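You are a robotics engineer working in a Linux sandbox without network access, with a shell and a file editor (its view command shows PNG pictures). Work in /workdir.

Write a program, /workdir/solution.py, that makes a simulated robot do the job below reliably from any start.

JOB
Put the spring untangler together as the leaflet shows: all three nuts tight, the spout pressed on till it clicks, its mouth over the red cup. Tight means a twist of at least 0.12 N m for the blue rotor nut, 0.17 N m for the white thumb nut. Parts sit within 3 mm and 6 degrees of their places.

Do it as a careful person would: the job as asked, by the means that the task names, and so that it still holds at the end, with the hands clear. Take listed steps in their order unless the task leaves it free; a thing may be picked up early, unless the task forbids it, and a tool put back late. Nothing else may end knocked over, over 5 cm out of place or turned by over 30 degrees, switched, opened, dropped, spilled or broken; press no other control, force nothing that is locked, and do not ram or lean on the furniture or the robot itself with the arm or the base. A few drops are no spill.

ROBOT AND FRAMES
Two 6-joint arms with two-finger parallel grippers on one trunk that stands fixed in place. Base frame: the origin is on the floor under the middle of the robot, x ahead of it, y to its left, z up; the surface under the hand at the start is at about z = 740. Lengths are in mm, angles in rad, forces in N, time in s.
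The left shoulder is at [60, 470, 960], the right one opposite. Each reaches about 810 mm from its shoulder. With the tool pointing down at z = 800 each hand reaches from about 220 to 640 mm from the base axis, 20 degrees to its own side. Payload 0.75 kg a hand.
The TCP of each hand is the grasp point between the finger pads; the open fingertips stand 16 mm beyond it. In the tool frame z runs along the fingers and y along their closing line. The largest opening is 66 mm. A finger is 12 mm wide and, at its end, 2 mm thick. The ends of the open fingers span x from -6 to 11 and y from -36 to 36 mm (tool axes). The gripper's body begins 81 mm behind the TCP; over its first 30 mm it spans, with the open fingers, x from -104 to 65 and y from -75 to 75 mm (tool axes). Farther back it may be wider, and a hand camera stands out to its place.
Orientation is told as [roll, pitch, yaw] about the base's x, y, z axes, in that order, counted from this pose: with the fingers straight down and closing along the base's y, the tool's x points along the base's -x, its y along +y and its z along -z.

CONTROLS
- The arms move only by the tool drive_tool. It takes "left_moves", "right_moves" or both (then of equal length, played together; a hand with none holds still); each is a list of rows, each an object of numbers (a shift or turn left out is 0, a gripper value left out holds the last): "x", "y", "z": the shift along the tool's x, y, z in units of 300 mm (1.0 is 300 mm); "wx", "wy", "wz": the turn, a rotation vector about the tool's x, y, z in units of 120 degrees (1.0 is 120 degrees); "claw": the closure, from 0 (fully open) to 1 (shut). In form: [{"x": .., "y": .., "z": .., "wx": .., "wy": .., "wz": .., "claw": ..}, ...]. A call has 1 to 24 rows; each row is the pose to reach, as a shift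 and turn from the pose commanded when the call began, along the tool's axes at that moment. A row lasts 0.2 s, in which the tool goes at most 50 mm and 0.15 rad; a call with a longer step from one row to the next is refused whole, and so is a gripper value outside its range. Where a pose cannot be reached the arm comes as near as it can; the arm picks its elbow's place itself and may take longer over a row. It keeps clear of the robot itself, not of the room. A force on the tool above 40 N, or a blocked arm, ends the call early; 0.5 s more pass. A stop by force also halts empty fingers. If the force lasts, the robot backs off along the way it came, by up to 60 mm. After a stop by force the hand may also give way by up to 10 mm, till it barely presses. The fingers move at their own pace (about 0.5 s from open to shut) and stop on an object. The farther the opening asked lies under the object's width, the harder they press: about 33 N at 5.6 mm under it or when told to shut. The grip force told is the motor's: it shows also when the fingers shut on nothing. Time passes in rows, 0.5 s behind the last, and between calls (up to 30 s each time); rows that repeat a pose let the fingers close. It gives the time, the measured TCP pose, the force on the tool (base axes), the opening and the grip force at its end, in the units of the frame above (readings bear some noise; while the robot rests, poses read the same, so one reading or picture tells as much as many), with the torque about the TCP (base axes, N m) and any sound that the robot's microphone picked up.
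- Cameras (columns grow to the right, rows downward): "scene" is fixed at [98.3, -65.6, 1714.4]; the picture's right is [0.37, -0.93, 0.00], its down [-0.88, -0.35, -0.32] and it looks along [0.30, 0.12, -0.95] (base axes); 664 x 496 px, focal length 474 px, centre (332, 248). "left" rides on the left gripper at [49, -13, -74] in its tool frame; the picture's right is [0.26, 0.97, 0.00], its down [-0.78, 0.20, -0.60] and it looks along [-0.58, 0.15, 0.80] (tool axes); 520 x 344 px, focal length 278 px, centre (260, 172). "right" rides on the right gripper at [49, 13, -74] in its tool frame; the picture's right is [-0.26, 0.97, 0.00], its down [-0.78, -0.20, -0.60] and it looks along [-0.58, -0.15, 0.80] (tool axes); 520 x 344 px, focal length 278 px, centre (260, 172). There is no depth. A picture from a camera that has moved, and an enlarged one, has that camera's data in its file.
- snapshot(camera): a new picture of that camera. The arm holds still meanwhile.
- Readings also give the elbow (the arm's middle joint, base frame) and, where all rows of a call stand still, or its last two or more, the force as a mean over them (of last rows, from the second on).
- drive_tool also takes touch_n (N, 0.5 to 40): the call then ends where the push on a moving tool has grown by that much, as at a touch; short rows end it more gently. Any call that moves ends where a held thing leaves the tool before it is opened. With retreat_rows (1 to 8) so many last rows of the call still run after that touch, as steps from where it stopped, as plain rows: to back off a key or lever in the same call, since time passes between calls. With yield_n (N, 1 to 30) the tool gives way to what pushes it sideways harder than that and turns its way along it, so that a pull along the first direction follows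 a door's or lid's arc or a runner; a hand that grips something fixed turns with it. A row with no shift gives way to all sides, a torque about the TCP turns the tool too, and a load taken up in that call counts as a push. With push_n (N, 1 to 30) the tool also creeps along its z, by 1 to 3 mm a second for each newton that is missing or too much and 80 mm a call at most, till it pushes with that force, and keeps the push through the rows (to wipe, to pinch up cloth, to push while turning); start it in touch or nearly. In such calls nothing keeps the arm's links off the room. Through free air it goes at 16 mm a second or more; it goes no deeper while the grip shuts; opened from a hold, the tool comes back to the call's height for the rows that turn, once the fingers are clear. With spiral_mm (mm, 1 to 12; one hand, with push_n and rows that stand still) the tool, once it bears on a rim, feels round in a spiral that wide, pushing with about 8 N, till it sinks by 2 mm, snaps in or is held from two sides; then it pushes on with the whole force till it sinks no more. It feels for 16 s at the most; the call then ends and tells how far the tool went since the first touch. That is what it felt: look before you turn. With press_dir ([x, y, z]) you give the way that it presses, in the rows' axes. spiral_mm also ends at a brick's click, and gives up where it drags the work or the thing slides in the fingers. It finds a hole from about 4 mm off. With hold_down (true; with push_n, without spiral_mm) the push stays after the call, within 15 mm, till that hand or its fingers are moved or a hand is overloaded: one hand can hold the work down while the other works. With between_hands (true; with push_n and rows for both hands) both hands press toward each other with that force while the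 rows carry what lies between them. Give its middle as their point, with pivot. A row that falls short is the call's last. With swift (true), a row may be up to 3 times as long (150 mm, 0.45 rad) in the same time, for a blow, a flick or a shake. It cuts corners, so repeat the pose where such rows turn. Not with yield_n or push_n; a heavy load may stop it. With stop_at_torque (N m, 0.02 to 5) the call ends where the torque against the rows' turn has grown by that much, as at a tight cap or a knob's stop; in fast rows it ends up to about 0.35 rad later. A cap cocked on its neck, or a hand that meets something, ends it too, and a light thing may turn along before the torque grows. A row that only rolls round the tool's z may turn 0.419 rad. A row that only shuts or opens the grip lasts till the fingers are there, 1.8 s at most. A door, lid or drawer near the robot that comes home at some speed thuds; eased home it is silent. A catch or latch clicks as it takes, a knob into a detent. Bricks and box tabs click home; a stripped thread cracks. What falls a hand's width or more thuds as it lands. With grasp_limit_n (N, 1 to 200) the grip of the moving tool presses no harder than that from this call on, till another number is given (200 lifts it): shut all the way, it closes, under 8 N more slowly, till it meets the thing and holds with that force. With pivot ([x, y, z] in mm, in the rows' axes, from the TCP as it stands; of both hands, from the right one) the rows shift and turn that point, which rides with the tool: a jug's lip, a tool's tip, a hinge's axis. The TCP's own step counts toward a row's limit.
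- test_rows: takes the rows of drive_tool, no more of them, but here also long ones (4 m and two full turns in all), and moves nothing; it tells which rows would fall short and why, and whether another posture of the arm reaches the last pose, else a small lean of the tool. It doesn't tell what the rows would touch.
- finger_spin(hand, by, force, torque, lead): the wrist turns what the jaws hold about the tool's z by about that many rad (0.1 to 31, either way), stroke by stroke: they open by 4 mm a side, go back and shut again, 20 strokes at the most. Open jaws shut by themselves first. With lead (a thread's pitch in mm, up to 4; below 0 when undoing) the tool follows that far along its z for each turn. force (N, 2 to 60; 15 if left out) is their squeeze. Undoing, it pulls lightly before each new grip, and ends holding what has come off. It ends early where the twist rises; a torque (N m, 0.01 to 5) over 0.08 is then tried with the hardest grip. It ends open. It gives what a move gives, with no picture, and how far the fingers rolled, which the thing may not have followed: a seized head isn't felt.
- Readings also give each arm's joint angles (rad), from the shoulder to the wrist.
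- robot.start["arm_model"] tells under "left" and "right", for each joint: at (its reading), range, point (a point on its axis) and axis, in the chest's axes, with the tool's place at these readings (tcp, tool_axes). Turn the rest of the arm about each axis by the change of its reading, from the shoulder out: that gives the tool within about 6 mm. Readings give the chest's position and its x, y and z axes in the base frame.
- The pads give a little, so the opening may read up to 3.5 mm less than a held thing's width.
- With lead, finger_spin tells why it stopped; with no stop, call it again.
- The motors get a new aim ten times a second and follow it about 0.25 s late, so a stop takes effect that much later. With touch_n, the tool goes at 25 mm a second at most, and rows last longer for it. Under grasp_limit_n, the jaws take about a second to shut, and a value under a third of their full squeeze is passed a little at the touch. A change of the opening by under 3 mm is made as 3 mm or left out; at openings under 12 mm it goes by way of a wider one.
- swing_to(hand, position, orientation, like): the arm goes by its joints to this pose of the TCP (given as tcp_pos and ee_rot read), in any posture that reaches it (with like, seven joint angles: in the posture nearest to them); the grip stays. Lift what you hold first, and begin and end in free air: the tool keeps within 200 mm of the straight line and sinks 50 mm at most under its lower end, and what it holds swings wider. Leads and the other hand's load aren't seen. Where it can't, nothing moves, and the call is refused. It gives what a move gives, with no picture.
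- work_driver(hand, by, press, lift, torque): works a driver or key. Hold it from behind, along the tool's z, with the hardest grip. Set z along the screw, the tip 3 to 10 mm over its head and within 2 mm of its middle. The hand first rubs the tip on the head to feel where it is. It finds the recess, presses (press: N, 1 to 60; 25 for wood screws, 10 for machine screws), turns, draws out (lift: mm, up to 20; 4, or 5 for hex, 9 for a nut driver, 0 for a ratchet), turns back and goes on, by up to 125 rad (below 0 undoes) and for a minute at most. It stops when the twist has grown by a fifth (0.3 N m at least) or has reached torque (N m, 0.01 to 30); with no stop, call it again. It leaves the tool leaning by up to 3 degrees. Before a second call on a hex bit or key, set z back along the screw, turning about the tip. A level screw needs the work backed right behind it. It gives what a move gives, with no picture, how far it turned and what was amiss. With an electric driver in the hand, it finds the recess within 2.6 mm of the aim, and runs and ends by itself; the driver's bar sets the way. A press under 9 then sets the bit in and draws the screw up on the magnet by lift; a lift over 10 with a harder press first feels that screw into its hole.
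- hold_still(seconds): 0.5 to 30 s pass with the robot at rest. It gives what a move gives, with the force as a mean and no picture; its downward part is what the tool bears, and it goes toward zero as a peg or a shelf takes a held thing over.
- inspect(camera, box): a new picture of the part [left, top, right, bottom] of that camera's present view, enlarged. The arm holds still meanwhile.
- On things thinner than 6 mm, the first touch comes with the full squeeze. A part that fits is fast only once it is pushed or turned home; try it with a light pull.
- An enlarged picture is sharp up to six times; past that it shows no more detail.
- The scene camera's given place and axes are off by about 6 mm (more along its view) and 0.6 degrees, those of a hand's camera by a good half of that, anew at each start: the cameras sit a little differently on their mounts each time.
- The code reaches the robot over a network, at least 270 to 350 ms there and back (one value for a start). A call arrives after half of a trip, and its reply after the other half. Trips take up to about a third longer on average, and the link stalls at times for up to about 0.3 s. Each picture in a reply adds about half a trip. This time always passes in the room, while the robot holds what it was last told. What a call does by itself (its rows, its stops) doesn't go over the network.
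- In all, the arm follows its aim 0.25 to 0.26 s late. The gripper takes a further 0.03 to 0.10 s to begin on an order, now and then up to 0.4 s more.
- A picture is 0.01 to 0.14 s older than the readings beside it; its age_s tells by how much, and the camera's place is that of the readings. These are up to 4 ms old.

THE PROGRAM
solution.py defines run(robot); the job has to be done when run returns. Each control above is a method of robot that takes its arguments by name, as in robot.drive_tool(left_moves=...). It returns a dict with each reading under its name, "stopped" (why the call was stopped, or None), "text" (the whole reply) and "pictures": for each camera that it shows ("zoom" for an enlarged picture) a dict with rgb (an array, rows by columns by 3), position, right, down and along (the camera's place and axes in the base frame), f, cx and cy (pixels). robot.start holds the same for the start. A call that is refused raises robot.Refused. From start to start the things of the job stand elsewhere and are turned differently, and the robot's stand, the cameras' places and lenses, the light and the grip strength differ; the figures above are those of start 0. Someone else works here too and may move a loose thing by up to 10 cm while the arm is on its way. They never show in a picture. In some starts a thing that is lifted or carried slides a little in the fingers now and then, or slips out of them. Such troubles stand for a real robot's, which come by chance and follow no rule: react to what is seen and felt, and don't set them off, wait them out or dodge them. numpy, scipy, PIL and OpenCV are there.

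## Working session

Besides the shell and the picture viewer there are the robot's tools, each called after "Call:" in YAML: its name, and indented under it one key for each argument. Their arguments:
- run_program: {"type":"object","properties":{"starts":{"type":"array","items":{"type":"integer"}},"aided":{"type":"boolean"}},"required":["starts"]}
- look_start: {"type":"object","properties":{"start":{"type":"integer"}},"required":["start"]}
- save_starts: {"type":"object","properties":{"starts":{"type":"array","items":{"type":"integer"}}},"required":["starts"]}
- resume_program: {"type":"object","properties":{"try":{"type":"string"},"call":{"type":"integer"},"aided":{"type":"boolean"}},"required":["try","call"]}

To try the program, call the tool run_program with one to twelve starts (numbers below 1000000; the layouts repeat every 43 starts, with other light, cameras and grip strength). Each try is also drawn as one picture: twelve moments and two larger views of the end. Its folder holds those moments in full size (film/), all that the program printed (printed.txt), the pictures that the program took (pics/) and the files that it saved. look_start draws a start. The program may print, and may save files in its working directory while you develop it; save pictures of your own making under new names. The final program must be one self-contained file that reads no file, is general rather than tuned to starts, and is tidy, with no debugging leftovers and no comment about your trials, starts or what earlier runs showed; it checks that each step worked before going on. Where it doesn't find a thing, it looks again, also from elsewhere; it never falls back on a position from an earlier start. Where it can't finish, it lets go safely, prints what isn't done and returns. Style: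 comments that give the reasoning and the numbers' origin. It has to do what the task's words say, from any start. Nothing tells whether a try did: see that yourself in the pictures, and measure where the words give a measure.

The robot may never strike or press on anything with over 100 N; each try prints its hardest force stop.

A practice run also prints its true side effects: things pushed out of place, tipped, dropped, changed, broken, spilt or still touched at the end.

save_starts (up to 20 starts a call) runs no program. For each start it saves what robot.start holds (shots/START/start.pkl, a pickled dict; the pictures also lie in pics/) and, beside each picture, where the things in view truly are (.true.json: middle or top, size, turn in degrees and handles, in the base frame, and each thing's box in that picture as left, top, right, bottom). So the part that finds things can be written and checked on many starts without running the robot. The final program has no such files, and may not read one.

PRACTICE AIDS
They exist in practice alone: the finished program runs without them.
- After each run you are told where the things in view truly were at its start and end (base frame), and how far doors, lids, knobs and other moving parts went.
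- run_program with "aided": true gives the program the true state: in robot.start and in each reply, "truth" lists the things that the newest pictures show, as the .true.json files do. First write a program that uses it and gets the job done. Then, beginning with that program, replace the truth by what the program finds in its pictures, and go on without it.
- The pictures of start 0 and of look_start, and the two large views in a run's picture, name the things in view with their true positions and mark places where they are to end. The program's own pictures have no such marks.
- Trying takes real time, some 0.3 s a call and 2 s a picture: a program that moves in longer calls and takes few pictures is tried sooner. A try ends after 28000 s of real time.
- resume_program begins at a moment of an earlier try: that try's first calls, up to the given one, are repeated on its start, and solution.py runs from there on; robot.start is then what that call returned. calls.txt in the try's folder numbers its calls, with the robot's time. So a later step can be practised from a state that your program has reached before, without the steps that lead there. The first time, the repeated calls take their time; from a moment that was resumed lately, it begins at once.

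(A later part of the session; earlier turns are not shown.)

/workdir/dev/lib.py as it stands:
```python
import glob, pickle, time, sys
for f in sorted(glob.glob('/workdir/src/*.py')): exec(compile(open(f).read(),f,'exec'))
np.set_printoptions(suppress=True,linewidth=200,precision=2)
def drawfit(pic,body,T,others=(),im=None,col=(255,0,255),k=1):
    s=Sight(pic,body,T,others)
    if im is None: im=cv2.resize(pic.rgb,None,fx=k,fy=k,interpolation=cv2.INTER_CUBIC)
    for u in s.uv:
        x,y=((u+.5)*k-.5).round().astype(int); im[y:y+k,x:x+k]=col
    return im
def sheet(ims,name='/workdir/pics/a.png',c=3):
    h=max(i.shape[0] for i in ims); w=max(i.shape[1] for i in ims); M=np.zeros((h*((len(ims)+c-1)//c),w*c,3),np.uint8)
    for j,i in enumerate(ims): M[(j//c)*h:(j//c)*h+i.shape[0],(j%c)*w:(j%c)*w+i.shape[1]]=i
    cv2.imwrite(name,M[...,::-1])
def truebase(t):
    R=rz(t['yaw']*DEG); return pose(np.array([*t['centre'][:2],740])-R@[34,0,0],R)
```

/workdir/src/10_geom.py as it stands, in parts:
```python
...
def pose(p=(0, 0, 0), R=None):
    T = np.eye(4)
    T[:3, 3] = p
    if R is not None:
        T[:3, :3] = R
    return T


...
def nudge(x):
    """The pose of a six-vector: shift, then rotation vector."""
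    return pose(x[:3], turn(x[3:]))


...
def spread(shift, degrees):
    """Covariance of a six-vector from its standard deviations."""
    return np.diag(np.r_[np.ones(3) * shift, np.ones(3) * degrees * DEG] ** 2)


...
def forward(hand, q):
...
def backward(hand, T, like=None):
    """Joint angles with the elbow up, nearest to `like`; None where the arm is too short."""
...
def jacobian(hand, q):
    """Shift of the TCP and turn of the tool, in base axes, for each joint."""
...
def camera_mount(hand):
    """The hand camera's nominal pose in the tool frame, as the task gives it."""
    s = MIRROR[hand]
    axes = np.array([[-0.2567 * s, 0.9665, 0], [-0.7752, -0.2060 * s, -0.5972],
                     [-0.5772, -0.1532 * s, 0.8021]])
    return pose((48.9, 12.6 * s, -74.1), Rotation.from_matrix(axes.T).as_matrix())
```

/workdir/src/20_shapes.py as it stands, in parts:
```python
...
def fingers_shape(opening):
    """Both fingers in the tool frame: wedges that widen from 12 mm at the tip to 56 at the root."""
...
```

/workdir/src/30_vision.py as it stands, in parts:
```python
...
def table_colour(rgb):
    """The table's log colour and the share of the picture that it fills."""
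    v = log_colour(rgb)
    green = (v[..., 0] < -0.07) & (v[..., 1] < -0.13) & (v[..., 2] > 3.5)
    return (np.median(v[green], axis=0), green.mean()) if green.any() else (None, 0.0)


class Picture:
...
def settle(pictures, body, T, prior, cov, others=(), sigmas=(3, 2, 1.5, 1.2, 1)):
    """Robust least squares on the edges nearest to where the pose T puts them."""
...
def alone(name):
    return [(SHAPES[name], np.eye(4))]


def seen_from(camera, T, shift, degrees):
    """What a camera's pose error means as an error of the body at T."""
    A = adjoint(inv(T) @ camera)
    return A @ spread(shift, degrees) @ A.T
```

```bash
cd /workdir && cat solution.py && cat dev/sh.py
```

```text
import numpy as np, time, pickle
from scipy.spatial.transform import Rotation as Rot
R0=np.diag([-1.,1,-1])
def rpy2R(e): return Rot.from_euler('xyz',e).as_matrix()@R0
def R2rpy(R): return Rot.from_matrix(R@R0).as_euler('xyz')
def rv(v): return Rot.from_rotvec(v).as_matrix()
def down(yaw,pitch=0,roll=0): return rpy2R(np.radians([roll,pitch,yaw]))
class B:
    def __init__(s,robot):
        s.r=robot; s.st=dict(robot.start); s.log=[]
    def call(s,name,**k):
        t=time.time(); r=getattr(s.r,name)(**k)
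        s.st.update({a:b for a,b in r.items()})
        s.log.append((name,k,r,{a:b for a,b in s.st.items() if a not in('pictures','truth','text')}))
        s.dt=time.time()-t
        return r
    def pose(s,h): return np.array(s.st[h+'_tcp_pos'],float), rpy2R(s.st[h+'_ee_rot'])
    def rel(s,h,d,w=(0,0,0),claw=None,step=40,n=None,hold=0,**k):
        d=np.array(d,float); w=np.array(w,float)
        n=n or int(max(1,np.ceil(np.linalg.norm(d)/step),np.ceil(np.linalg.norm(w)/0.14)))
        rows=[]
        for i in list(range(1,n+1))+[n]*hold:
            a=d*i/n/300; b=w*i/n/np.radians(120)
            r=dict(x=a[0],y=a[1],z=a[2],wx=b[0],wy=b[1],wz=b[2])
            if claw is not None: r['claw']=claw
            rows.append({q:float(v) for q,v in r.items()})
        return s.call('drive_tool',**{h+'_moves':rows},**k)
    def go(s,h,p,R,**k):
        p0,Rc=s.pose(h)
        return s.rel(h,Rc.T@(np.array(p)-p0),Rot.from_matrix(Rc.T@R).as_rotvec(),**k)
    def save(s): pickle.dump(s.log,open('log.pkl','wb'))

L1,L2,L3,BEND=305.9,300.0,200.0,0.1974
SH={'left':np.array([60,470,960.]),'right':np.array([60,-470,960.])}
SG={'left':-1,'right':1}
def Rz(a): return rv([0,0,a])
def Ry(a): return rv([0,a,0])
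def Rx(a): return rv([a,0,0])
def fk(h,q):
    s=SG[h]; A=Rz(s*q[0]); e=SH[h]+A@Ry(q[1]+BEND)@[0,0,L1]
    F=A@Ry(q[1]+q[2]); w=e+F@[0,0,L2]
    R=F@Rz(s*q[3])@Ry(q[4])@Rz(s*q[5])
    return w+R[:,2]*L3,R
def ik(h,p,R):
    s=SG[h]; w=np.array(p)-R[:,2]*L3-SH[h]; d=np.linalg.norm(w)
    if d>L1+L2-1: return None
    az=np.arctan2(w[1],w[0]); el=np.arctan2(np.hypot(w[0],w[1]),w[2])
    a=np.arccos((L1**2+d*d-L2**2)/(2*L1*d)); b=np.arccos((d*d-L1**2-L2**2)/(2*L1*L2))
    q1=el-a-BEND; q2=b+BEND
    M=(Rz(az)@Ry(q1+q2)).T@R
    q3,q4,q5=Rot.from_matrix(M).as_euler('ZYZ')
    return np.array([s*az,q1,q2,s*q3,q4,s*q5])
def q6(j): return np.array([j[0],j[1]]+list(j[3:]))
CAM={'left':(np.array([49,-13,-74.]),np.array([-0.58,0.15,0.80])),'right':(np.array([49,13,-74.]),np.array([-0.58,-0.15,0.80]))}
def proj(pic,P):
    d=np.asarray(P,float)-pic['position']; z=d@pic['along']
    return np.stack([pic['cx']+pic['f']*(d@pic['right'])/z,pic['cy']+pic['f']*(d@pic['down'])/z],-1)
def toolR(h,p,yaw,lean):
    """yaw (deg) about vertical, then lean outward along the arm's direction."""
    az=np.arctan2(p[1]-SH[h][1],p[0]-SH[h][0])
    return rv(np.radians(-lean)*np.array([-np.sin(az),np.cos(az),0]))@Rz(az+np.radians(yaw))@R0
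def goq(b,h,p,R,**k):
    qa=q6(b.st[h+'_joint angles']); qb=ik(h,p,R)
    assert qb is not None,(h,p)
    p0,Rc=b.pose(h)
    n=2
    while True:
        P=[fk(h,qa+(qb-qa)*i/n) for i in range(n+1)]
        if max(np.linalg.norm(P[i+1][0]-P[i][0]) for i in range(n))<42 and max(Rot.from_matrix(P[i][1].T@P[i+1][1]).magnitude() for i in range(n))<0.14: break
        n+=1
    if n>23:
        goq(b,h,*fk(h,(qa+qb)/2)); return goq(b,h,p,R,**k)
    rows=[]
    for pp,RR in P[1:]+P[-1:]:
        a=P[0][1].T@(pp-P[0][0])/300; w=Rot.from_matrix(P[0][1].T@RR).as_rotvec()/np.radians(120)
        rows.append(dict(zip(['x','y','z','wx','wy','wz'],map(float,[*a,*w]))))
    return b.call('drive_tool',**{h+'_moves':rows},**k)
def zoom(b,cam,full,P,z):
    H,W=full['rgb'].shape[:2]; u,v=proj(full,P); w,h=W/z/2,H/z/2
    u=np.clip(u,w,W-w); v=np.clip(v,h,H-h)
    return b.call('inspect',camera=cam,box=[int(u-w),int(v-h),int(u+w),int(v+h)])['pictures']['zoom']
def snap(b,cam): return b.call('snapshot',camera=cam)['pictures'][cam]
def run(robot):
    b=B(robot); rng=np.random.default_rng(1)
    t=[t for t in robot.start['truth'] if t['name']=='untangler base'][0]
    C=np.array([*t['centre'][:2],800.])
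    for h in ['left','right']: goq(b,h,np.array([250,400*-SG[h],1100.]),down(0))
    f=snap(b,'scene'); zoom(b,'scene',f,C,4.5)
    for h in ['left','right']:
        n=0; M=np.array([[-.2567*SG[h],.9665,0],[-.7752,-.206*SG[h],-.5972],[-.5772,-.1532*SG[h],.8021]]).T
        while n<22:
            p=np.array([rng.uniform(260,540),rng.uniform(-330,330),rng.uniform(975,1080)])
            R=toolR(h,p,rng.uniform(-160,160),rng.uniform(-10,35))@Rx(rng.uniform(-.3,.3))
            q=ik(h,p,R)
            if q is None or q[2]<.45 or abs(q[3])>.8 or q[4]>2.05 or q[4]<.4 or abs(q[5])>2.9: continue
            c=(R@M).T@(C-p-R@CAM[h][0]); u=c[:2]/c[2]*278
            if c[2]<0 or abs(u[0])>55 or not -110<u[1]<50 or c[2]>480: continue
            r=goq(b,h,p,R); r=b.rel(h,[0,0,0],claw=[0,.3,0,.6,0,.15][n%6],hold=2); f=snap(b,h); zoom(b,h,f,C,min(3,c[2]/170)); n+=1
        goq(b,h,np.array([250,400*-SG[h],1100.]),down(0))
    b.save()
import sys,glob,cv2,numpy as np
# usage: sh.py run cols scale pattern... 
run=sorted(glob.glob('/workdir/runs/%s*'%sys.argv[1]))[-1]; c=int(sys.argv[2]); k=float(sys.argv[3]); fs=[]
for p in sys.argv[4:]: fs+=sorted(glob.glob(run+'/'+p))
ims=[cv2.resize(cv2.imread(f),None,fx=k,fy=k,interpolation=cv2.INTER_AREA) for f in fs]
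h=max(i.shape[0] for i in ims); w=max(i.shape[1] for i in ims); M=np.zeros((h*((len(ims)+c-1)//c),w*c,3),np.uint8)
for j,(i,f) in enumerate(zip(ims,fs)):
    cv2.putText(i,f.split('/')[-1][:-4],(3,12),0,.45,(0,255,255)); M[(j//c)*h:(j//c)*h+i.shape[0],(j%c)*w:(j%c)*w+i.shape[1]]=i
cv2.imwrite('/workdir/pics/a.png',M); print(len(fs),M.shape)
```

View /workdir/start0/pics/000_scene.png

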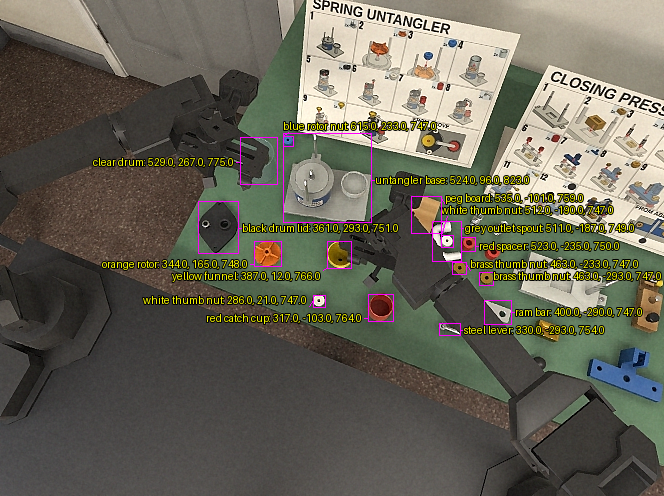

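```bash
cd /workdir && python3 -c "
import pickle,numpy as np
L=pickle.load(open('runs/010_start1/log.pkl','rb'))
print(len(L))
for i,(n,k,r,st) in enumerate(L[:12]): print(i,n,{a:(b if not isinstance(b,list) or len(b)<5 else len(b)) for a,b in k.items() if 'moves' not in a},list(r.keys())[:30], list(r.get('pictures',{}).keys()))
for t in L[2][2]['truth']: print(t)
"; cat dev/an2.py
```

```text
184
0 drive_tool {} ['stopped', 'text', 't', 'left_tcp_pos', 'left_ee_rot', 'left_contact_force', 'left_ft_torque', 'left_opening', 'left_finger_force', 'left_joint angles', 'left_elbow', 'right_tcp_pos', 'right_ee_rot', 'right_contact_force', 'right_ft_torque', 'right_opening', 'right_finger_force', 'right_joint angles', 'right_elbow', "left joints allow a turn about the tool's z of", 'chest position', 'chest axes', 'truth', 'pictures'] []
1 drive_tool {} ['stopped', 'text', 't', 'left_tcp_pos', 'left_ee_rot', 'left_contact_force', 'left_ft_torque', 'left_opening', 'left_finger_force', 'left_joint angles', 'left_elbow', 'right_tcp_pos', 'right_ee_rot', 'right_contact_force', 'right_ft_torque', 'right_opening', 'right_finger_force', 'right_joint angles', 'right_elbow', "right joints allow a turn about the tool's z of", 'chest position', 'chest axes', 'truth', 'pictures'] []
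2 snapshot {'camera': 'scene'} ['stopped', 'text', 'taken', 'truth', 'pictures'] ['scene']
3 inspect {'camera': 'scene', 'box': [261, 156, 409, 266]} ['stopped', 'text', '4.49 times; it has an f, cx and cy of its own', 'truth', 'pictures'] ['zoom']
4 drive_tool {} ['stopped', 'text', 't', 'left_tcp_pos', 'left_ee_rot', 'left_contact_force', 'left_ft_torque', 'left_opening', 'left_finger_force', 'left_joint angles', 'left_elbow', 'right_tcp_pos', 'right_ee_rot', 'right_contact_force', 'right_ft_torque', 'right_opening', 'right_finger_force', 'right_joint angles', 'right_elbow', "left joints allow a turn about the tool's z of", 'chest position', 'chest axes', 'truth', 'pictures'] []
5 drive_tool {} ['stopped', 'text', 't', 'left_tcp_pos', 'left_ee_rot', 'left_contact_force', 'left_mean force', 'left_ft_torque', 'left_opening', 'left_finger_force', 'left_joint angles', 'left_elbow', 'right_tcp_pos', 'right_ee_rot', 'right_contact_force', 'right_mean force', 'right_ft_torque', 'right_opening', 'right_finger_force', 'right_joint angles', 'right_elbow', "left joints allow a turn about the tool's z of", 'chest position', 'chest axes', 'truth', 'pictures'] []
6 snapshot {'camera': 'left'} ['stopped', 'text', 'taken', 'truth', 'pictures'] ['left']
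7 inspect {'camera': 'left', 'box': [113, 77, 327, 219]} ['stopped', 'text', '2.42 times; it has an f, cx and cy of its own', 'truth', 'pictures'] ['zoom']
8 drive_tool {} ['stopped', 'text', 't', 'left_tcp_pos', 'left_ee_rot', 'left_contact_force', 'left_ft_torque', 'left_opening', 'left_finger_force', 'left_joint angles', 'left_elbow', 'right_tcp_pos', 'right_ee_rot', 'right_contact_force', 'right_ft_torque', 'right_opening', 'right_finger_force', 'right_joint angles', 'right_elbow', "left joints allow a turn about the tool's z of", 'chest position', 'chest axes', 'truth', 'pictures'] []
9 drive_tool {} ['stopped', 'text', 't', 'left_tcp_pos', 'left_ee_rot', 'left_contact_force', 'left_mean force', 'left_ft_torque', 'left_opening', 'left_finger_force', 'left_joint angles', 'left_elbow', 'right_tcp_pos', 'right_ee_rot', 'right_contact_force', 'right_mean force', 'right_ft_torque', 'right_opening', 'right_finger_force', 'right_joint angles', 'right_elbow', "left joints allow a turn about the tool's z of", 'chest position', 'chest axes', 'truth', 'pictures'] []
10 snapshot {'camera': 'left'} ['stopped', 'text', 'taken', 'truth', 'pictures'] ['left']
11 inspect {'camera': 'left', 'box': [114, 131, 347, 285]} ['stopped', 'text', '2.23 times; it has an f, cx and cy of its own', 'truth', 'pictures'] ['zoom']
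{'name': 'untangler base', 'centre': [509.0, 28.0, 823.0], 'size': [184.0, 124.0, 166.0], 'yaw': -103.0, 'tilt': 0, 'foot_top_z': [740.0, 906.0]}
{'name': 'orange rotor', 'centre': [313.0, 43.0, 748.0], 'size': [58.0, 56.0, 16.0], 'yaw': 139.0, 'tilt': 0, 'foot_top_z': [740.0, 756.0]}
{'name': 'clear drum', 'centre': [512.0, 197.0, 775.0], 'size': [80.0, 80.0, 70.0], 'yaw': -76.0, 'tilt': 0, 'foot_top_z': [740.0, 810.0]}
{'name': 'black drum lid', 'centre': [321.0, 164.0, 751.0], 'size': [86.0, 122.0, 22.0], 'yaw': 96.0, 'tilt': 0, 'foot_top_z': [740.0, 762.0]}
{'name': 'red catch cup', 'centre': [393.0, -166.0, 764.0], 'size': [48.0, 48.0, 48.0], 'yaw': -169.0, 'tilt': 0, 'foot_top_z': [740.0, 788.0]}
{'name': 'yellow funnel', 'centre': [576.0, -138.0, 766.0], 'size': [56.0, 56.0, 52.0], 'yaw': 179.0, 'tilt': 0, 'foot_top_z': [740.0, 792.0]}
{'name': 'blue rotor nut', 'centre': [394.0, 42.0, 747.0], 'size': [24.0, 23.0, 14.0], 'yaw': -60.0, 'tilt': 0, 'foot_top_z': [740.0, 754.0]}
{'name': 'white thumb nut', 'centre': [231.0, -199.0, 747.0], 'size': [25.0, 24.0, 15.0], 'yaw': 34.0, 'tilt': 0, 'foot_top_z': [740.0, 755.0]}
{'name': 'white thumb nut', 'centre': [332.0, -125.0, 747.0], 'size': [25.0, 24.0, 15.0], 'yaw': -126.0, 'tilt': 0, 'foot_top_z': [740.0, 755.0]}
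{'name': 'grey outlet spout', 'centre': [293.0, -50.0, 749.0], 'size': [87.0, 22.0, 49.0], 'yaw': 37.0, 'tilt': 92, 'foot_top_z': [736.0, 763.0]}
{'name': 'steel lever', 'centre': [280.0, -343.0, 754.0], 'size': [14.0, 125.0, 27.0], 'yaw': 180.0, 'tilt': 0, 'foot_top_z': [740.0, 767.0]}
{'name': 'black ball knob', 'centre': [280.0, -490.0, 753.0], 'size': [28.0, 27.0, 25.0], 'yaw': -90.0, 'tilt': 0, 'foot_top_z': [740.0, 765.0]}
{'name': 'ram bar', 'centre': [350.0, -340.0, 747.0], 'size': [140.0, 30.0, 14.0], 'yaw': -90.0, 'tilt': 0, 'foot_top_z': [740.0, 754.0]}
{'name': 'brass die', 'centre': [350.0, -490.0, 751.0], 'size': [44.0, 30.0, 22.0], 'yaw': -90.0, 'tilt': 0, 'foot_top_z': [740.0, 762.0]}
{'name': 'brass thumb nut', 'centre': [413.0, -343.0, 747.0], 'size': [27.0, 26.0, 15.0], 'yaw': -90.0, 'tilt': 0, 'foot_top_z': [740.0, 755.0]}
{'name': 'brass thumb nut', 'centre': [413.0, -283.0, 747.0], 'size': [27.0, 26.0, 15.0], 'yaw': -90.0, 'tilt': 0, 'foot_top_z': [740.0, 755.0]}
import sys; sys.path.insert(0,'/workdir/dev')
from base0 import *
import geo1, glob
from fit0 import *
from scipy.optimize import least_squares
np.set_printoptions(suppress=True,linewidth=200)
for h in ['left','right']:
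    Ms=[]
    for i in range(20):
        s=pickle.load(open(f'shots/{i}/start.pkl','rb')); p,R=fk(h,q6(s['arm_model'][h]['at'])); Ms.append(inv(T_(R,p))@Pic(s['pictures'][h]).T)
    Ms=np.array(Ms); print(h,Ms[:,:3,3].mean(0).round(2),Ms[:,:3,3].std(0).round(2),Ms[:,:3,:3].mean(0).round(4).T.tolist(),Ms[:,:3,:3].std(0).max())
    globals()['M'+h]=T_(Rot.from_matrix(Ms[:,:3,:3]).mean().as_matrix(),Ms[:,:3,3].mean(0))
out=pickle.load(open(sorted(glob.glob('runs/*/fr.pkl'))[-1],'rb'))
par=pickle.load(open('dev/geo2.pkl','rb'))[0]; par.update(zh=78,zhf=72); F,S=geo1.base(par)
Tb=T_(rv([0,0,np.radians(-103)]),np.array([509,28,740])-rv([0,0,np.radians(-103)])@[34,0,0])
T=None; A=[]
for j,k,q,qm,f,t,p,e,pic in out:
    if pic:
        pc=Pic(pic); m=darkmask(pc)
        if T is None: T=coarse(pc,inv(pc.T)@Tb,F,S,mask=m)
        else: T=coarse(pc,inv(pc.T)@Er@Tb,F,S,mask=m,R=12,rolls=(0,))
        T,a,b_=refine(pc,T,F,S,m); Er=pc.T@T@inv(Tb); W=Tb@inv(T)@inv(Mleft); Wr=pc.T@inv(Mleft)
        A.append(np.r_[j,k,W[:3,3]-Wr[:3,3],np.degrees(Rot.from_matrix(W[:3,:3]@Wr[:3,:3].T).as_rotvec()),Wr[:3,3]-p,1000*(ik('left',Wr[:3,3],Wr[:3,:3])-qm)])
A=np.array(A); print(A[:20].round(2)); print(A[:,2:].std(0).round(2))
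```

```bash
cd /workdir && cat > dev/cal1.py <<'EOF'
exec(open('/workdir/dev/lib.py').read())
out={}
ims=[]
for S in (1,4,8):
    L=pickle.load(open(f'runs/010_start{S}/log.pkl','rb'))
    tb=[t for t in L[2][2]['truth'] if t['name']=='untangler base'][0]; Tb=truebase(tb)
    recs=[]
    for i,(n,k,r,st) in enumerate(L):
        if n!='inspect': continue
        cam=k['camera']; full=L[i-1][2]['pictures'][cam]; g,_=table_colour(full['rgb'])
        if g is None: g=gl
        gl=g
        pf=Picture(full,g); pz=Picture(r['pictures']['zoom'],g)
        if cam!='scene':
            for p in (pf,pz): p.blinds=[(fingers_shape(st[cam+'_opening']),inv(camera_mount(cam)))]
            cov=seen_from(pf.told@inv(camera_mount(cam)),Tb,5,2.5)+spread(1,1)
        else: cov=seen_from(pf.told,Tb,6,.6)+spread(1,1)
        t0=time.time()
        f=fit([pf],alone('base'),Tb,cov)
        t1=time.time()
        f2=fit([pz],alone('base'),f.T,np.linalg.inv(f.information*.1+np.linalg.inv(cov)))
        f2=settle([pz],alone('base'),f2.T,Tb,cov,sigmas=(2,1.5,1.2))
        E=Tb@inv(f2.T)@pz.told   # true camera
        d=gap(pz.told,E)
        recs.append(dict(cam=cam,told=pz.told,T=f2.T,info=f2.information,st=st,full=full,Tb=Tb,edges=f2.edges))
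        print(S,i,cam,'%.2f %.2f %.2f %.2f t %.2f %.2f'%(f.edges,f.paint,f2.edges,f2.paint,t1-t0,time.time()-t1),d[:3],d[3:]/DEG,gap(f.T,f2.T)[:3])
        if len(recs)%8==1 and S!=8: ims.append(drawfit(pz,alone('base'),f2.T))
    out[S]=recs
pickle.dump(out,open('dev/cal1.pkl','wb'))
sheet(ims,c=4)
EOF
time python3 dev/cal1.py > /tmp/o.txt; head -50 /tmp/o.txt; awk '{print $6}' /tmp/o.txt | sort -n | tr '\n' ' '
```

```text
1 3 scene 0.81 0.88 0.79 0.89 t 0.21 0.13 [-4.95 -1.04  9.1 ] [-0.14  0.23  0.76] [ 0.04 -0.07  1.42]
1 7 left 0.72 0.90 0.79 0.87 t 0.12 0.09 [0.7  2.45 1.14] [-2.18 -0.21 -1.59] [ 0.7   0.7  -0.92]
1 11 left 0.76 0.88 0.80 0.88 t 0.11 0.09 [ 1.79  8.52 -2.33] [ 2.38  1.04 -1.02] [-0.84  1.68 -1.3 ]
1 15 left 0.78 0.88 0.80 0.87 t 0.12 0.09 [-0.1   2.94  0.13] [-1.48 -0.59 -2.29] [ 0.25  0.98 -0.47]
1 19 left 0.81 0.82 0.86 0.80 t 0.11 0.08 [-0.11 -0.26  1.11] [-2.21 -0.86 -1.52] [ 0.03  1.01 -0.66]
1 23 left 0.82 1.00 0.81 0.98 t 0.11 0.08 [-2.26  4.26 -0.94] [-1.4   2.82  0.23] [-0.4   0.03  0.33]
1 28 left 0.77 0.88 0.79 0.91 t 0.11 0.09 [-1.09  8.3  -0.39] [ 1.38  0.9  -2.33] [-0.1  -0.01 -0.4 ]
1 32 left 0.76 0.88 0.82 0.88 t 0.12 0.09 [ 3.36  3.48 -1.24] [ 1.02 -1.5  -1.57] [-0.56  1.99 -1.88]
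1 36 left 0.86 1.00 0.83 0.98 t 0.13 0.08 [-0.05  8.32 -2.19] [ 2.22  1.52 -0.43] [-0.08  0.13 -0.72]
1 41 left 0.78 0.93 0.82 0.90 t 0.12 0.09 [-1.35  1.02  0.69] [-2.86  0.69 -0.29] [ 0.34  0.16 -0.72]
1 45 left 0.78 0.90 0.83 0.90 t 0.12 0.09 [-2.34  2.58  1.06] [-2.19  2.09  0.01] [ 0.29  0.37 -0.59]
1 49 left 0.74 0.86 0.81 0.85 t 0.11 0.09 [-0.79  8.61 -3.57] [ 1.65  0.47 -2.36] [-0.38  1.72 -1.51]
1 53 left 0.78 0.92 0.76 0.91 t 0.12 0.09 [ 2.36  8.52 -1.75] [ 2.38  0.15 -1.25] [-0.3   0.66 -0.93]
1 57 left 0.80 0.85 0.82 0.85 t 0.12 0.09 [ 2.05  2.61 -0.62] [ 0.19 -1.65 -1.81] [-0.04  1.31 -1.19]
1 61 left 0.78 0.88 0.85 0.88 t 0.12 0.09 [ 0.93  4.89 -1.44] [ 0.15 -0.58 -2.73] [-0.03  0.98 -0.46]
1 65 left 0.73 0.91 0.73 0.85 t 0.12 0.09 [-0.04  2.66 -0.82] [-1.85  1.49 -1.86] [ 0.53  1.39 -0.52]
1 69 left 0.72 0.89 0.75 0.88 t 0.11 0.09 [ 0.37  3.63 -1.52] [-1.46  2.13 -1.41] [ 0.83  1.19 -0.86]
1 73 left 0.80 1.00 0.80 1.00 t 0.10 0.09 [-1.81  1.3   0.54] [-2.78  0.75 -0.19] [-0.06  0.02 -0.27]
1 77 left 0.72 0.93 0.83 0.89 t 0.12 0.10 [1.08 0.95 0.83] [-2.59 -0.35 -0.19] [ 0.3   0.19 -0.58]
1 81 left 0.78 0.88 0.81 0.87 t 0.11 0.10 [ 1.15  4.78 -0.78] [-0.86 -0.97 -2.43] [-0.21 -0.05 -0.14]
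1 85 left 0.75 0.88 0.78 0.88 t 0.13 0.11 [ 4.42  6.82 -1.48] [ 2.25 -0.66 -0.99] [-0.46  1.03 -1.07]
1 89 left 0.78 0.92 0.83 0.89 t 0.13 0.11 [2.79 1.76 0.77] [-0.93 -1.82 -1.42] [-0.2   0.19 -0.1 ]
1 93 left 0.76 0.90 0.85 0.91 t 0.12 0.10 [ 0.68  6.45 -2.32] [ 1.17 -0.41 -2.53] [ 0.28  2.17 -1.62]
1 98 right 0.73 0.95 0.79 0.95 t 0.14 0.11 [ 4.05  9.73 -4.82] [-0.14 -2.16 -1.43] [-1.16 -0.05 -1.  ]
1 102 right 0.78 0.88 0.80 0.87 t 0.13 0.11 [10.16  1.36 -6.53] [-2.02  0.29  0.83] [-0.28  1.45 -0.97]
1 106 right 0.78 0.97 0.79 0.93 t 0.13 0.10 [ 5.74  5.68 -2.59] [-1.16 -2.05 -1.12] [-1.08  0.23 -0.8 ]
1 110 right 0.79 0.88 0.83 0.87 t 0.12 0.10 [ 8.51 -1.57 -6.74] [-2.49  0.    0.24] [-1.66  1.74 -2.04]
1 114 right 0.76 0.95 0.80 0.97 t 0.13 0.11 [ 1.77 11.62 -6.52] [ 1.4  -1.8  -1.24] [-1.15 -0.01 -1.14]
1 118 right 0.82 0.96 0.78 0.96 t 0.13 0.10 [ 5.77 -0.39 -6.36] [-2.42 -1.16 -0.78] [-1.97  0.78 -1.62]
1 122 right 0.76 0.91 0.77 0.93 t 0.14 0.10 [ 5.89  7.38 -6.4 ] [-1.41 -1.77 -1.39] [-1.8   0.52 -1.35]
1 126 right 0.78 0.93 0.77 0.93 t 0.13 0.10 [ 9.38  2.69 -2.05] [-2.31 -1.45 -0.63] [-0.63  0.35 -0.42]
1 130 right 0.75 1.00 0.78 0.99 t 0.15 0.11 [ 4.53  8.9  -4.72] [-0.19 -2.2  -1.36] [-1.02  0.29 -0.7 ]
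1 134 right 0.82 0.94 0.79 0.94 t 0.12 0.09 [ 3.47 10.26 -3.05] [-0.33 -2.12 -1.22] [-1.6   0.35 -0.64]
1 138 right 0.74 0.89 0.81 0.89 t 0.13 0.11 [  5.21  -4.65 -10.  ] [-1.27  1.34  1.18] [-0.87  1.72 -1.7 ]
1 142 right 0.76 0.95 0.80 0.94 t 0.14 0.11 [ 5.1   8.93 -4.85] [-0.45 -2.19 -1.4 ] [-1.09  0.19 -0.78]
1 146 right 0.77 0.94 0.81 0.94 t 0.13 0.12 [ 4.51 10.12 -1.92] [-0.83 -1.96 -1.39] [-1.32  0.35 -0.96]
1 150 right 0.75 0.89 0.82 0.89 t 0.14 0.11 [ 4.59 -2.42 -7.8 ] [-2.73  0.03 -0.12] [-2.3   1.81 -1.66]
1 154 right 0.77 0.91 0.76 0.90 t 0.13 0.12 [ 7.58 -3.53 -6.61] [-2.21  0.41  1.04] [-0.21  0.93 -0.85]
1 158 right 0.74 0.96 0.82 0.97 t 0.13 0.11 [-4.67 10.67 -4.52] [ 1.99 -1.11 -0.63] [-0.89  0.11 -0.59]
1 162 right 0.78 0.91 0.81 0.92 t 0.13 0.11 [ 6.08 -2.79 -9.85] [-1.44  1.    1.23] [-0.19  0.82 -0.74]
1 166 right 0.78 0.91 0.80 0.89 t 0.14 0.11 [ 9.65  0.62 -7.68] [-2.05  0.35  0.78] [-0.31  1.39 -1.16]
1 170 right 0.77 0.94 0.78 0.94 t 0.13 0.11 [ 3.75 11.6  -2.51] [-1.39 -1.53 -1.59] [-1.58  0.27 -1.25]
1 174 right 0.77 0.93 0.80 0.92 t 0.14 0.11 [ 2.35 10.   -3.94] [ 0.02 -1.99 -1.33] [-0.4   0.05 -0.43]
1 178 right 0.77 0.87 0.82 0.86 t 0.14 0.11 [10.68 -0.98 -7.1 ] [-2.    0.55  0.87] [-0.69  1.78 -1.17]
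1 182 right 0.78 0.93 0.76 0.93 t 0.13 0.10 [ -2.17  -5.02 -10.69] [-0.22  1.58  1.61] [ 0.02  0.23 -0.24]
4 3 scene 0.78 0.98 0.79 0.99 t 0.19 0.15 [-2.87 -5.13 -3.58] [-0.55 -0.36  0.66] [ 1.61 -0.09 -3.15]
4 7 left 0.79 0.99 0.77 0.99 t 0.14 0.11 [-2.07  1.39  1.38] [-0.07 -0.32 -3.41] [ 0.43 -0.46 -0.28]
4 11 left 0.73 0.99 0.80 0.99 t 0.14 0.10 [-0.65  6.65  1.21] [ 2.14  1.68 -2.97] [ 1.57 -0.27 -1.26]
4 15 left 0.72 0.94 0.75 0.94 t 0.14 0.12 [-1.98  7.53  3.91] [ 1.76  2.52 -1.97] [ 0.58  0.05 -0.34]
4 19 left 0.76 0.90 0.82 0.89 t 0.14 0.11 [-2.35  2.59  1.15] [-0.12  0.48 -3.87] [ 0.25 -0.61 -0.35]
0.69 0.69 0.70 0.70 0.71 0.72 0.72 0.72 0.73 0.73 0.73 0.74 0.74 0.74 0.74 0.75 0.75 0.75 0.75 0.75 0.75 0.75 0.75 0.76 0.76 0.76 0.76 0.76 0.76 0.76 0.76 0.76 0.76 0.77 0.77 0.77 0.77 0.77 0.77 0.77 0.77 0.77 0.77 0.78 0.78 0.78 0.78 0.78 0.78 0.78 0.78 0.78 0.78 0.78 0.78 0.79 0.79 0.79 0.79 0.79 0.79 0.79 0.79 0.79 0.79 0.79 0.79 0.79 0.79 0.79 0.79 0.80 0.80 0.80 0.80 0.80 0.80 0.80 0.80 0.80 0.80 0.80 0.80 0.80 0.80 0.80 0.80 0.80 0.81 0.81 0.81 0.81 0.81 0.81 0.81 0.81 0.81 0.81 0.81 0.81 0.81 0.81 0.81 0.81 0.81 0.81 0.82 0.82 0.82 0.82 0.82 0.82 0.82 0.82 0.82 0.82 0.82 0.82 0.82 0.82 0.82 0.83 0.83 0.83 0.83 0.83 0.83 0.83 0.83 0.84 0.84 0.84 0.85 0.85 0.86 
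real	0m36.498s
user	0m34.742s
sys	0m0.606s
```

View /workdir/pics/a.png

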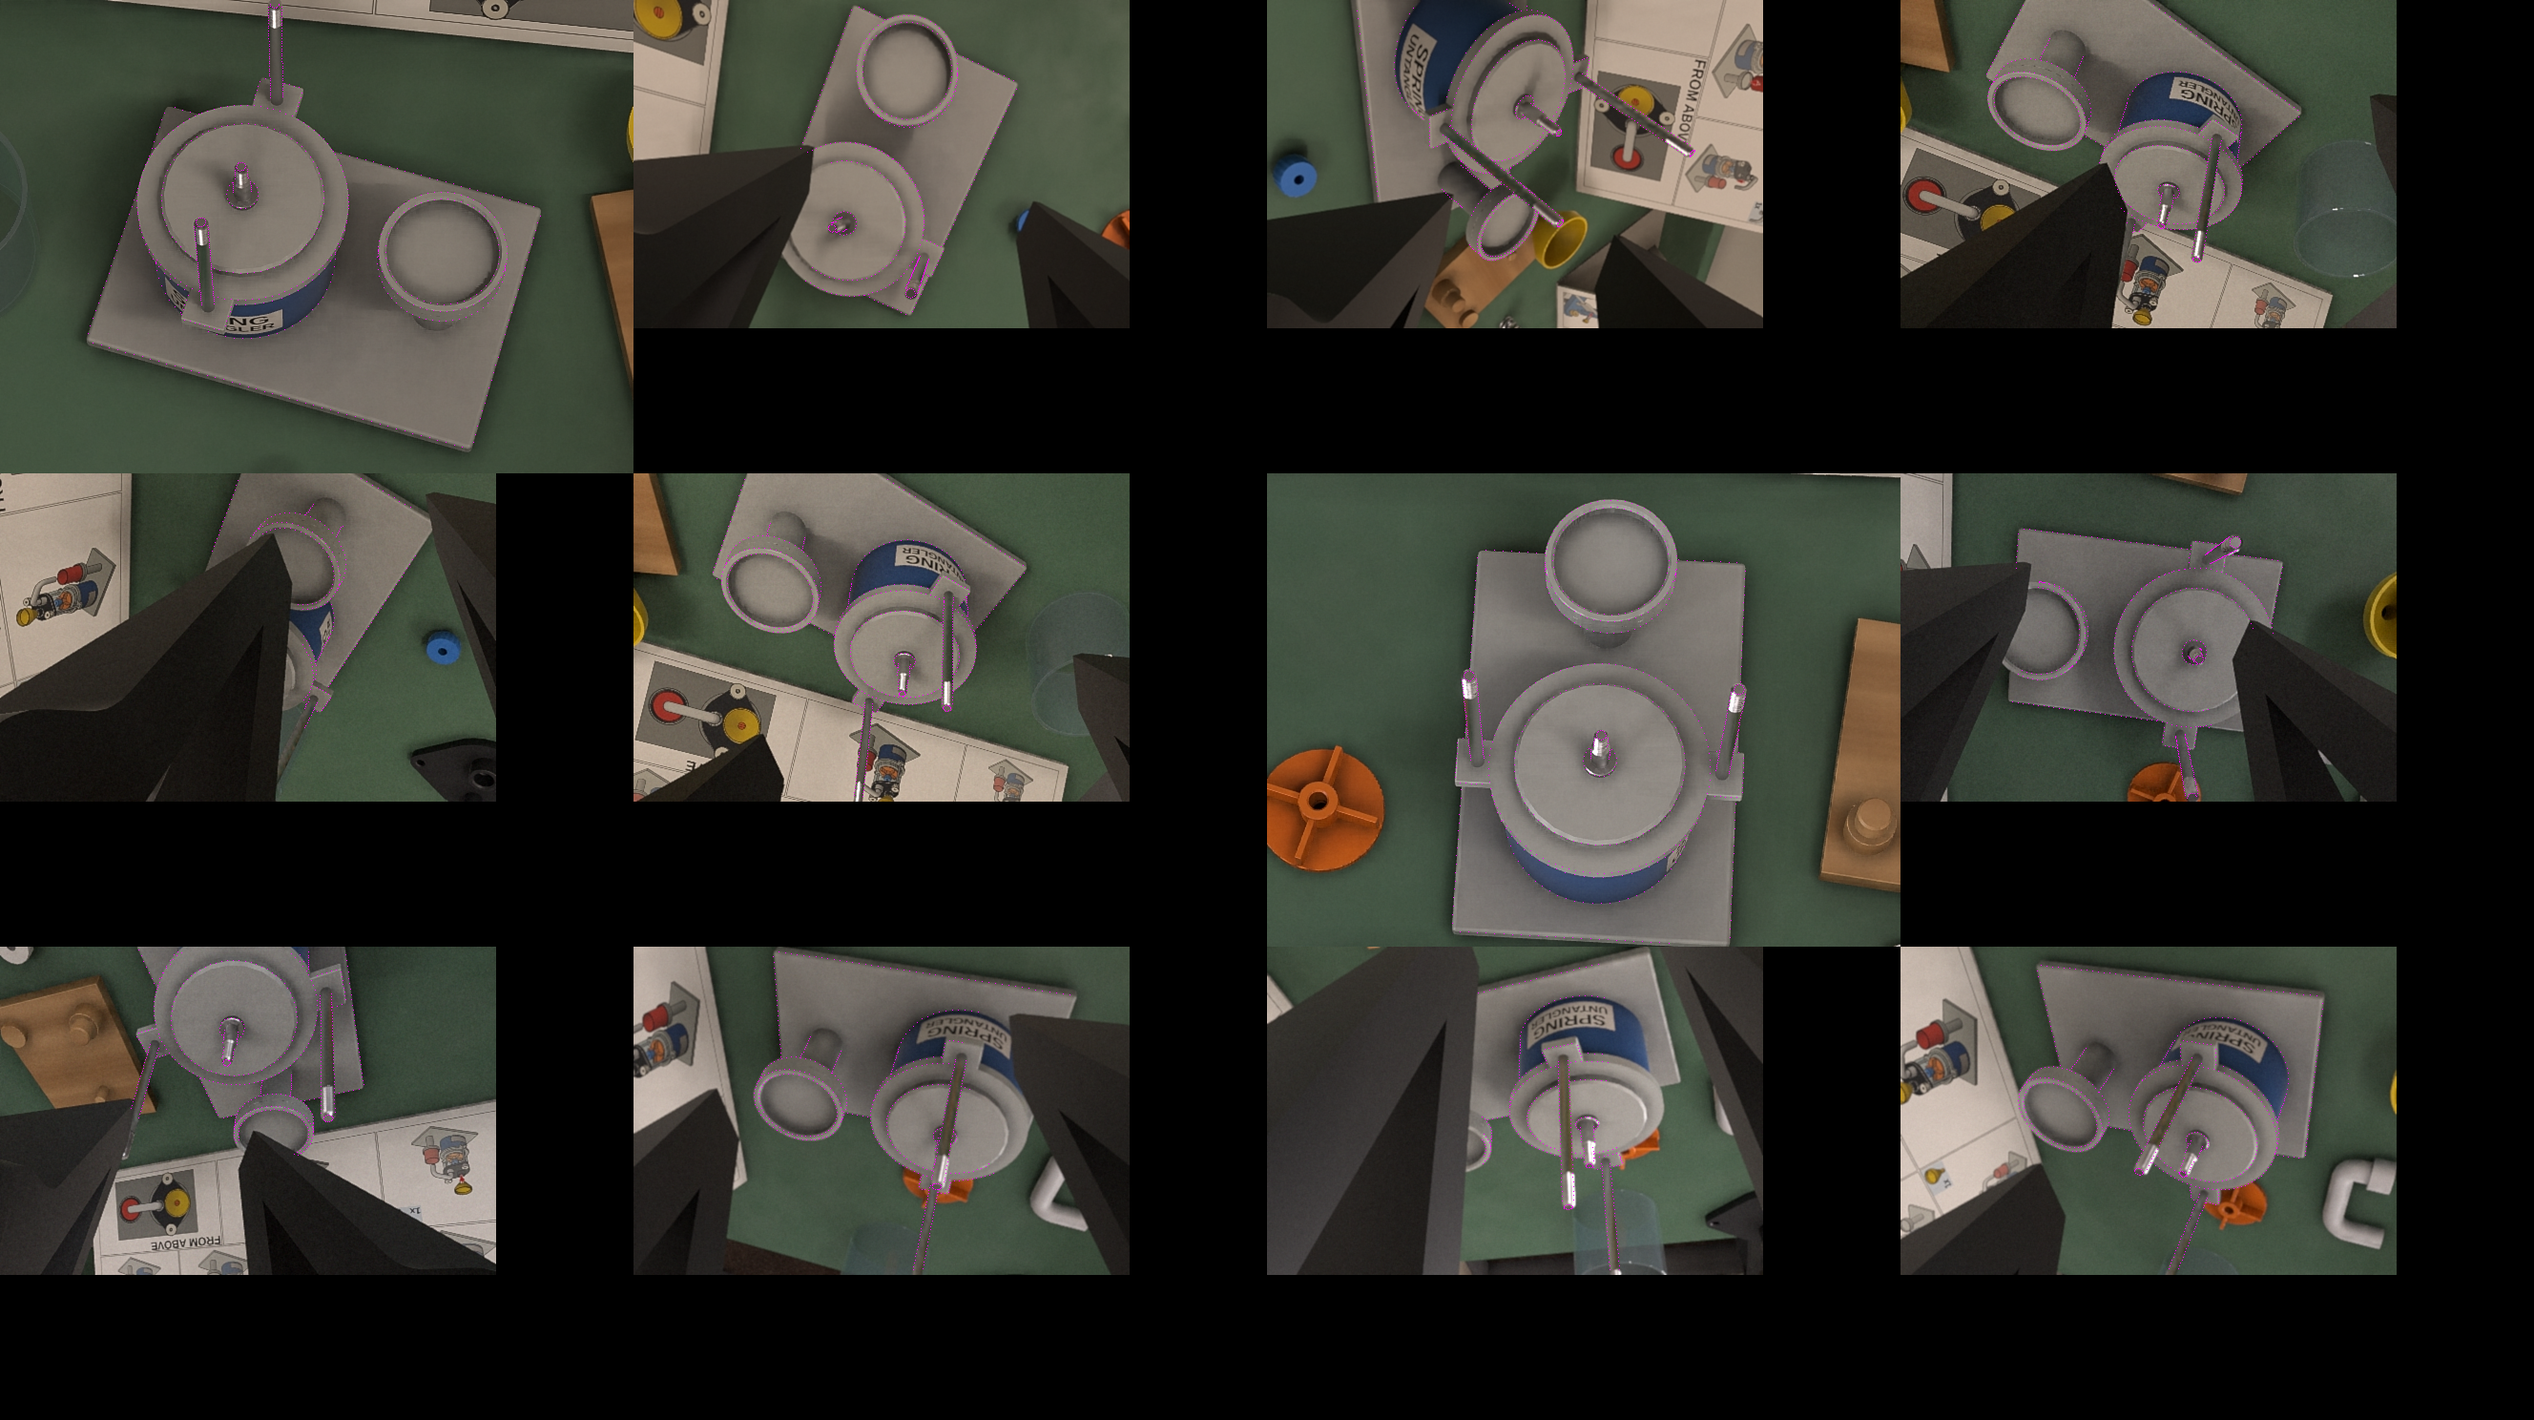

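```bash
cd /workdir && cat > dev/cal2.py <<'EOF'
exec(open('/workdir/dev/lib.py').read())
from scipy.optimize import least_squares
D=pickle.load(open('dev/cal1.pkl','rb'))
def grav(h,q):
    J=jacobian(h,q); T=forward(h,q); z=T[:3,2]
    # torque from a weight at the hand (120 mm behind the TCP), and from the links
    Jh=J[:3]+np.cross(J[3:].T,-110*z).T
    return -Jh[2]/300
def model(h,q,P):
    g=grav(h,q)
    qq=q+P['off']+P['sag']*g+P['gain']*q+P['sgn']*np.tanh(g/0.02)+P['s1']*np.sin(q)+P['c1']*np.cos(q)
    return pose(SHOULDER[h])@nudge(P['sh'])@pose(-SHOULDER[h])@forward(h,qq)@camera_mount(h)@nudge(P['m'])
SIG=dict(off=[.03]*6,sag=[1e-6]+[.03]*4+[1e-6],gain=[.01]*6,sgn=[1e-6]+[.02]*4+[1e-6],s1=[.02]*6,c1=[.02]*6,sh=[5,5,5,.01,.01,.01],m=[4,4,4,.01,.01,.01])
for S,recs in D.items():
  for h in HANDS:
    R=[r for r in recs if r['cam']==h]; Tb=R[0]['Tb']
    for r in R:
        st=r['st']; j=st[h+'_joint angles']; r['q']=backward(h,r['told']@inv(camera_mount(h)),np.array(j[:2]+j[3:])); r['Z']=inv(r['told'])@r['T']; r['W']=np.linalg.cholesky(r['info']).T
    for use in (['off','m'],['off','m','sag'],['off','m','sag','sgn'],['off','m','sag','sh'],['off','m','sag','gain'],['off','m','sag','s1','c1']):
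        def un(x):
            P={k:np.zeros(6) for k in SIG}
            for i,k in enumerate(use): P[k]=x[6*i:6*i+6]*SIG[k]
            return P,Tb@nudge(np.array([x[-3]*.5,x[-2]*.5,0,0,0,x[-1]*.007]))
        def res(x,raw=False):
            P,B=un(x); e=[gap(model(h,r['q'],P)@r['Z'],B) for r in R]
            if raw: return np.array([np.r_[v[:3]+np.cross(v[3:],[0,0,100]),v[3:]/DEG] for v in e])
            return np.r_[np.concatenate([.5*r['W']@v for r,v in zip(R,e)]),x]
        o=least_squares(res,np.zeros(6*len(use)+3)); P,B=un(o.x); e=res(o.x,True)
        print(S,h,'+'.join(use).ljust(18),'cost %.0f'%o.cost,'rms',np.sqrt((e**2).mean(0)))
        if len(use)==3: print('      off',P['off']/DEG,'sag',P['sag']/DEG,'m',P['m'][:3],P['m'][3:]/DEG)
EOF
time python3 dev/cal2.py
```

```text
1 left off+m              cost 105 rms [0.17 0.2  0.3  0.16 0.19 0.07]
1 left off+m+sag          cost 92 rms [0.18 0.19 0.32 0.13 0.2  0.07]
      off [-0.44 -0.16  0.37  2.02 -1.25  0.48] sag [-0.    0.04 -0.35  0.1   0.06  0.  ] m [0.71 3.74 1.47] [-0.18  0.17  0.04]
1 left off+m+sag+sgn      cost 91 rms [0.18 0.18 0.32 0.12 0.2  0.07]
1 left off+m+sag+sh       cost 34 rms [0.17 0.18 0.28 0.13 0.11 0.06]
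1 left off+m+sag+gain     cost 84 rms [0.19 0.21 0.36 0.13 0.19 0.07]
1 left off+m+sag+s1+c1    cost 68 rms [0.16 0.18 0.34 0.14 0.18 0.06]
1 right off+m              cost 123 rms [0.24 0.17 0.32 0.23 0.18 0.12]
1 right off+m+sag          cost 87 rms [0.24 0.2  0.36 0.24 0.13 0.11]
      off [ 0.59 -0.35  0.65 -0.47 -2.48  0.2 ] sag [ 0.    0.23 -0.37  0.29  0.44 -0.  ] m [ 0.    3.65 -6.69] [-0.07 -0.2  -0.12]
1 right off+m+sag+sgn      cost 86 rms [0.25 0.2  0.36 0.23 0.13 0.1 ]
1 right off+m+sag+sh       cost 33 rms [0.26 0.16 0.28 0.09 0.08 0.07]
1 right off+m+sag+gain     cost 78 rms [0.24 0.19 0.37 0.23 0.13 0.1 ]
1 right off+m+sag+s1+c1    cost 64 rms [0.25 0.19 0.32 0.18 0.15 0.1 ]
4 left off+m              cost 97 rms [0.25 0.28 0.65 0.18 0.22 0.06]
4 left off+m+sag          cost 91 rms [0.22 0.28 0.57 0.16 0.24 0.06]
      off [-0.97 -0.4   0.43  2.52 -0.64  1.62] sag [-0.    0.05  0.13 -0.22 -0.32 -0.  ] m [-1.56  4.13  1.28] [ 0.24  0.15 -0.08]
4 left off+m+sag+sgn      cost 88 rms [0.22 0.3  0.57 0.17 0.24 0.06]
4 left off+m+sag+sh       cost 41 rms [0.2  0.19 0.29 0.1  0.05 0.06]
4 left off+m+sag+gain     cost 77 rms [0.22 0.19 0.49 0.15 0.22 0.08]
4 left off+m+sag+s1+c1    cost 70 rms [0.2  0.22 0.49 0.16 0.21 0.07]
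4 right off+m              cost 92 rms [0.35 0.49 0.6  0.25 0.1  0.1 ]
4 right off+m+sag          cost 88 rms [0.34 0.45 0.57 0.22 0.11 0.1 ]
      off [-0.66 -0.2   0.33  1.49  0.37  1.83] sag [ 0.    0.03  0.08 -0.34 -0.4  -0.  ] m [-3.43  0.32  6.3 ] [ 0.12 -0.22  0.17]
4 right off+m+sag+sgn      cost 87 rms [0.34 0.45 0.57 0.21 0.11 0.1 ]
4 right off+m+sag+sh       cost 55 rms [0.31 0.41 0.45 0.11 0.09 0.09]
4 right off+m+sag+gain     cost 74 rms [0.35 0.38 0.53 0.22 0.1  0.09]
4 right off+m+sag+s1+c1    cost 69 rms [0.34 0.39 0.53 0.19 0.1  0.09]
8 left off+m              cost 111 rms [0.27 0.23 0.36 0.2  0.28 0.09]
8 left off+m+sag          cost 105 rms [0.26 0.24 0.35 0.22 0.25 0.09]
      off [ 0.06  0.47 -0.52  0.93 -0.06  0.1 ] sag [-0.   -0.08 -0.28 -0.01  0.37  0.  ] m [-2.01 -1.77  4.05] [0.03 0.18 0.17]
8 left off+m+sag+sgn      cost 101 rms [0.25 0.25 0.33 0.21 0.25 0.09]
8 left off+m+sag+sh       cost 34 rms [0.2  0.22 0.38 0.12 0.11 0.07]
8 left off+m+sag+gain     cost 84 rms [0.24 0.26 0.32 0.22 0.22 0.1 ]
8 left off+m+sag+s1+c1    cost 73 rms [0.23 0.24 0.33 0.22 0.22 0.1 ]
8 right off+m              cost 153 rms [0.28 0.38 0.42 0.36 0.19 0.08]
8 right off+m+sag          cost 146 rms [0.29 0.36 0.4  0.36 0.19 0.08]
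      off [-0.56 -0.51  0.68  1.16  1.52  0.88] sag [-0.    0.08 -0.6  -0.    0.88  0.  ] m [-1.9  -3.12  6.77] [0.15 0.11 0.25]
8 right off+m+sag+sgn      cost 145 rms [0.3  0.36 0.4  0.35 0.19 0.08]
8 right off+m+sag+sh       cost 42 rms [0.22 0.19 0.24 0.07 0.06 0.08]
8 right off+m+sag+gain     cost 134 rms [0.28 0.32 0.36 0.34 0.19 0.09]
8 right off+m+sag+s1+c1    cost 128 rms [0.28 0.32 0.4  0.34 0.19 0.1 ]
real	0m52.071s
user	0m50.001s
sys	0m0.180s
```

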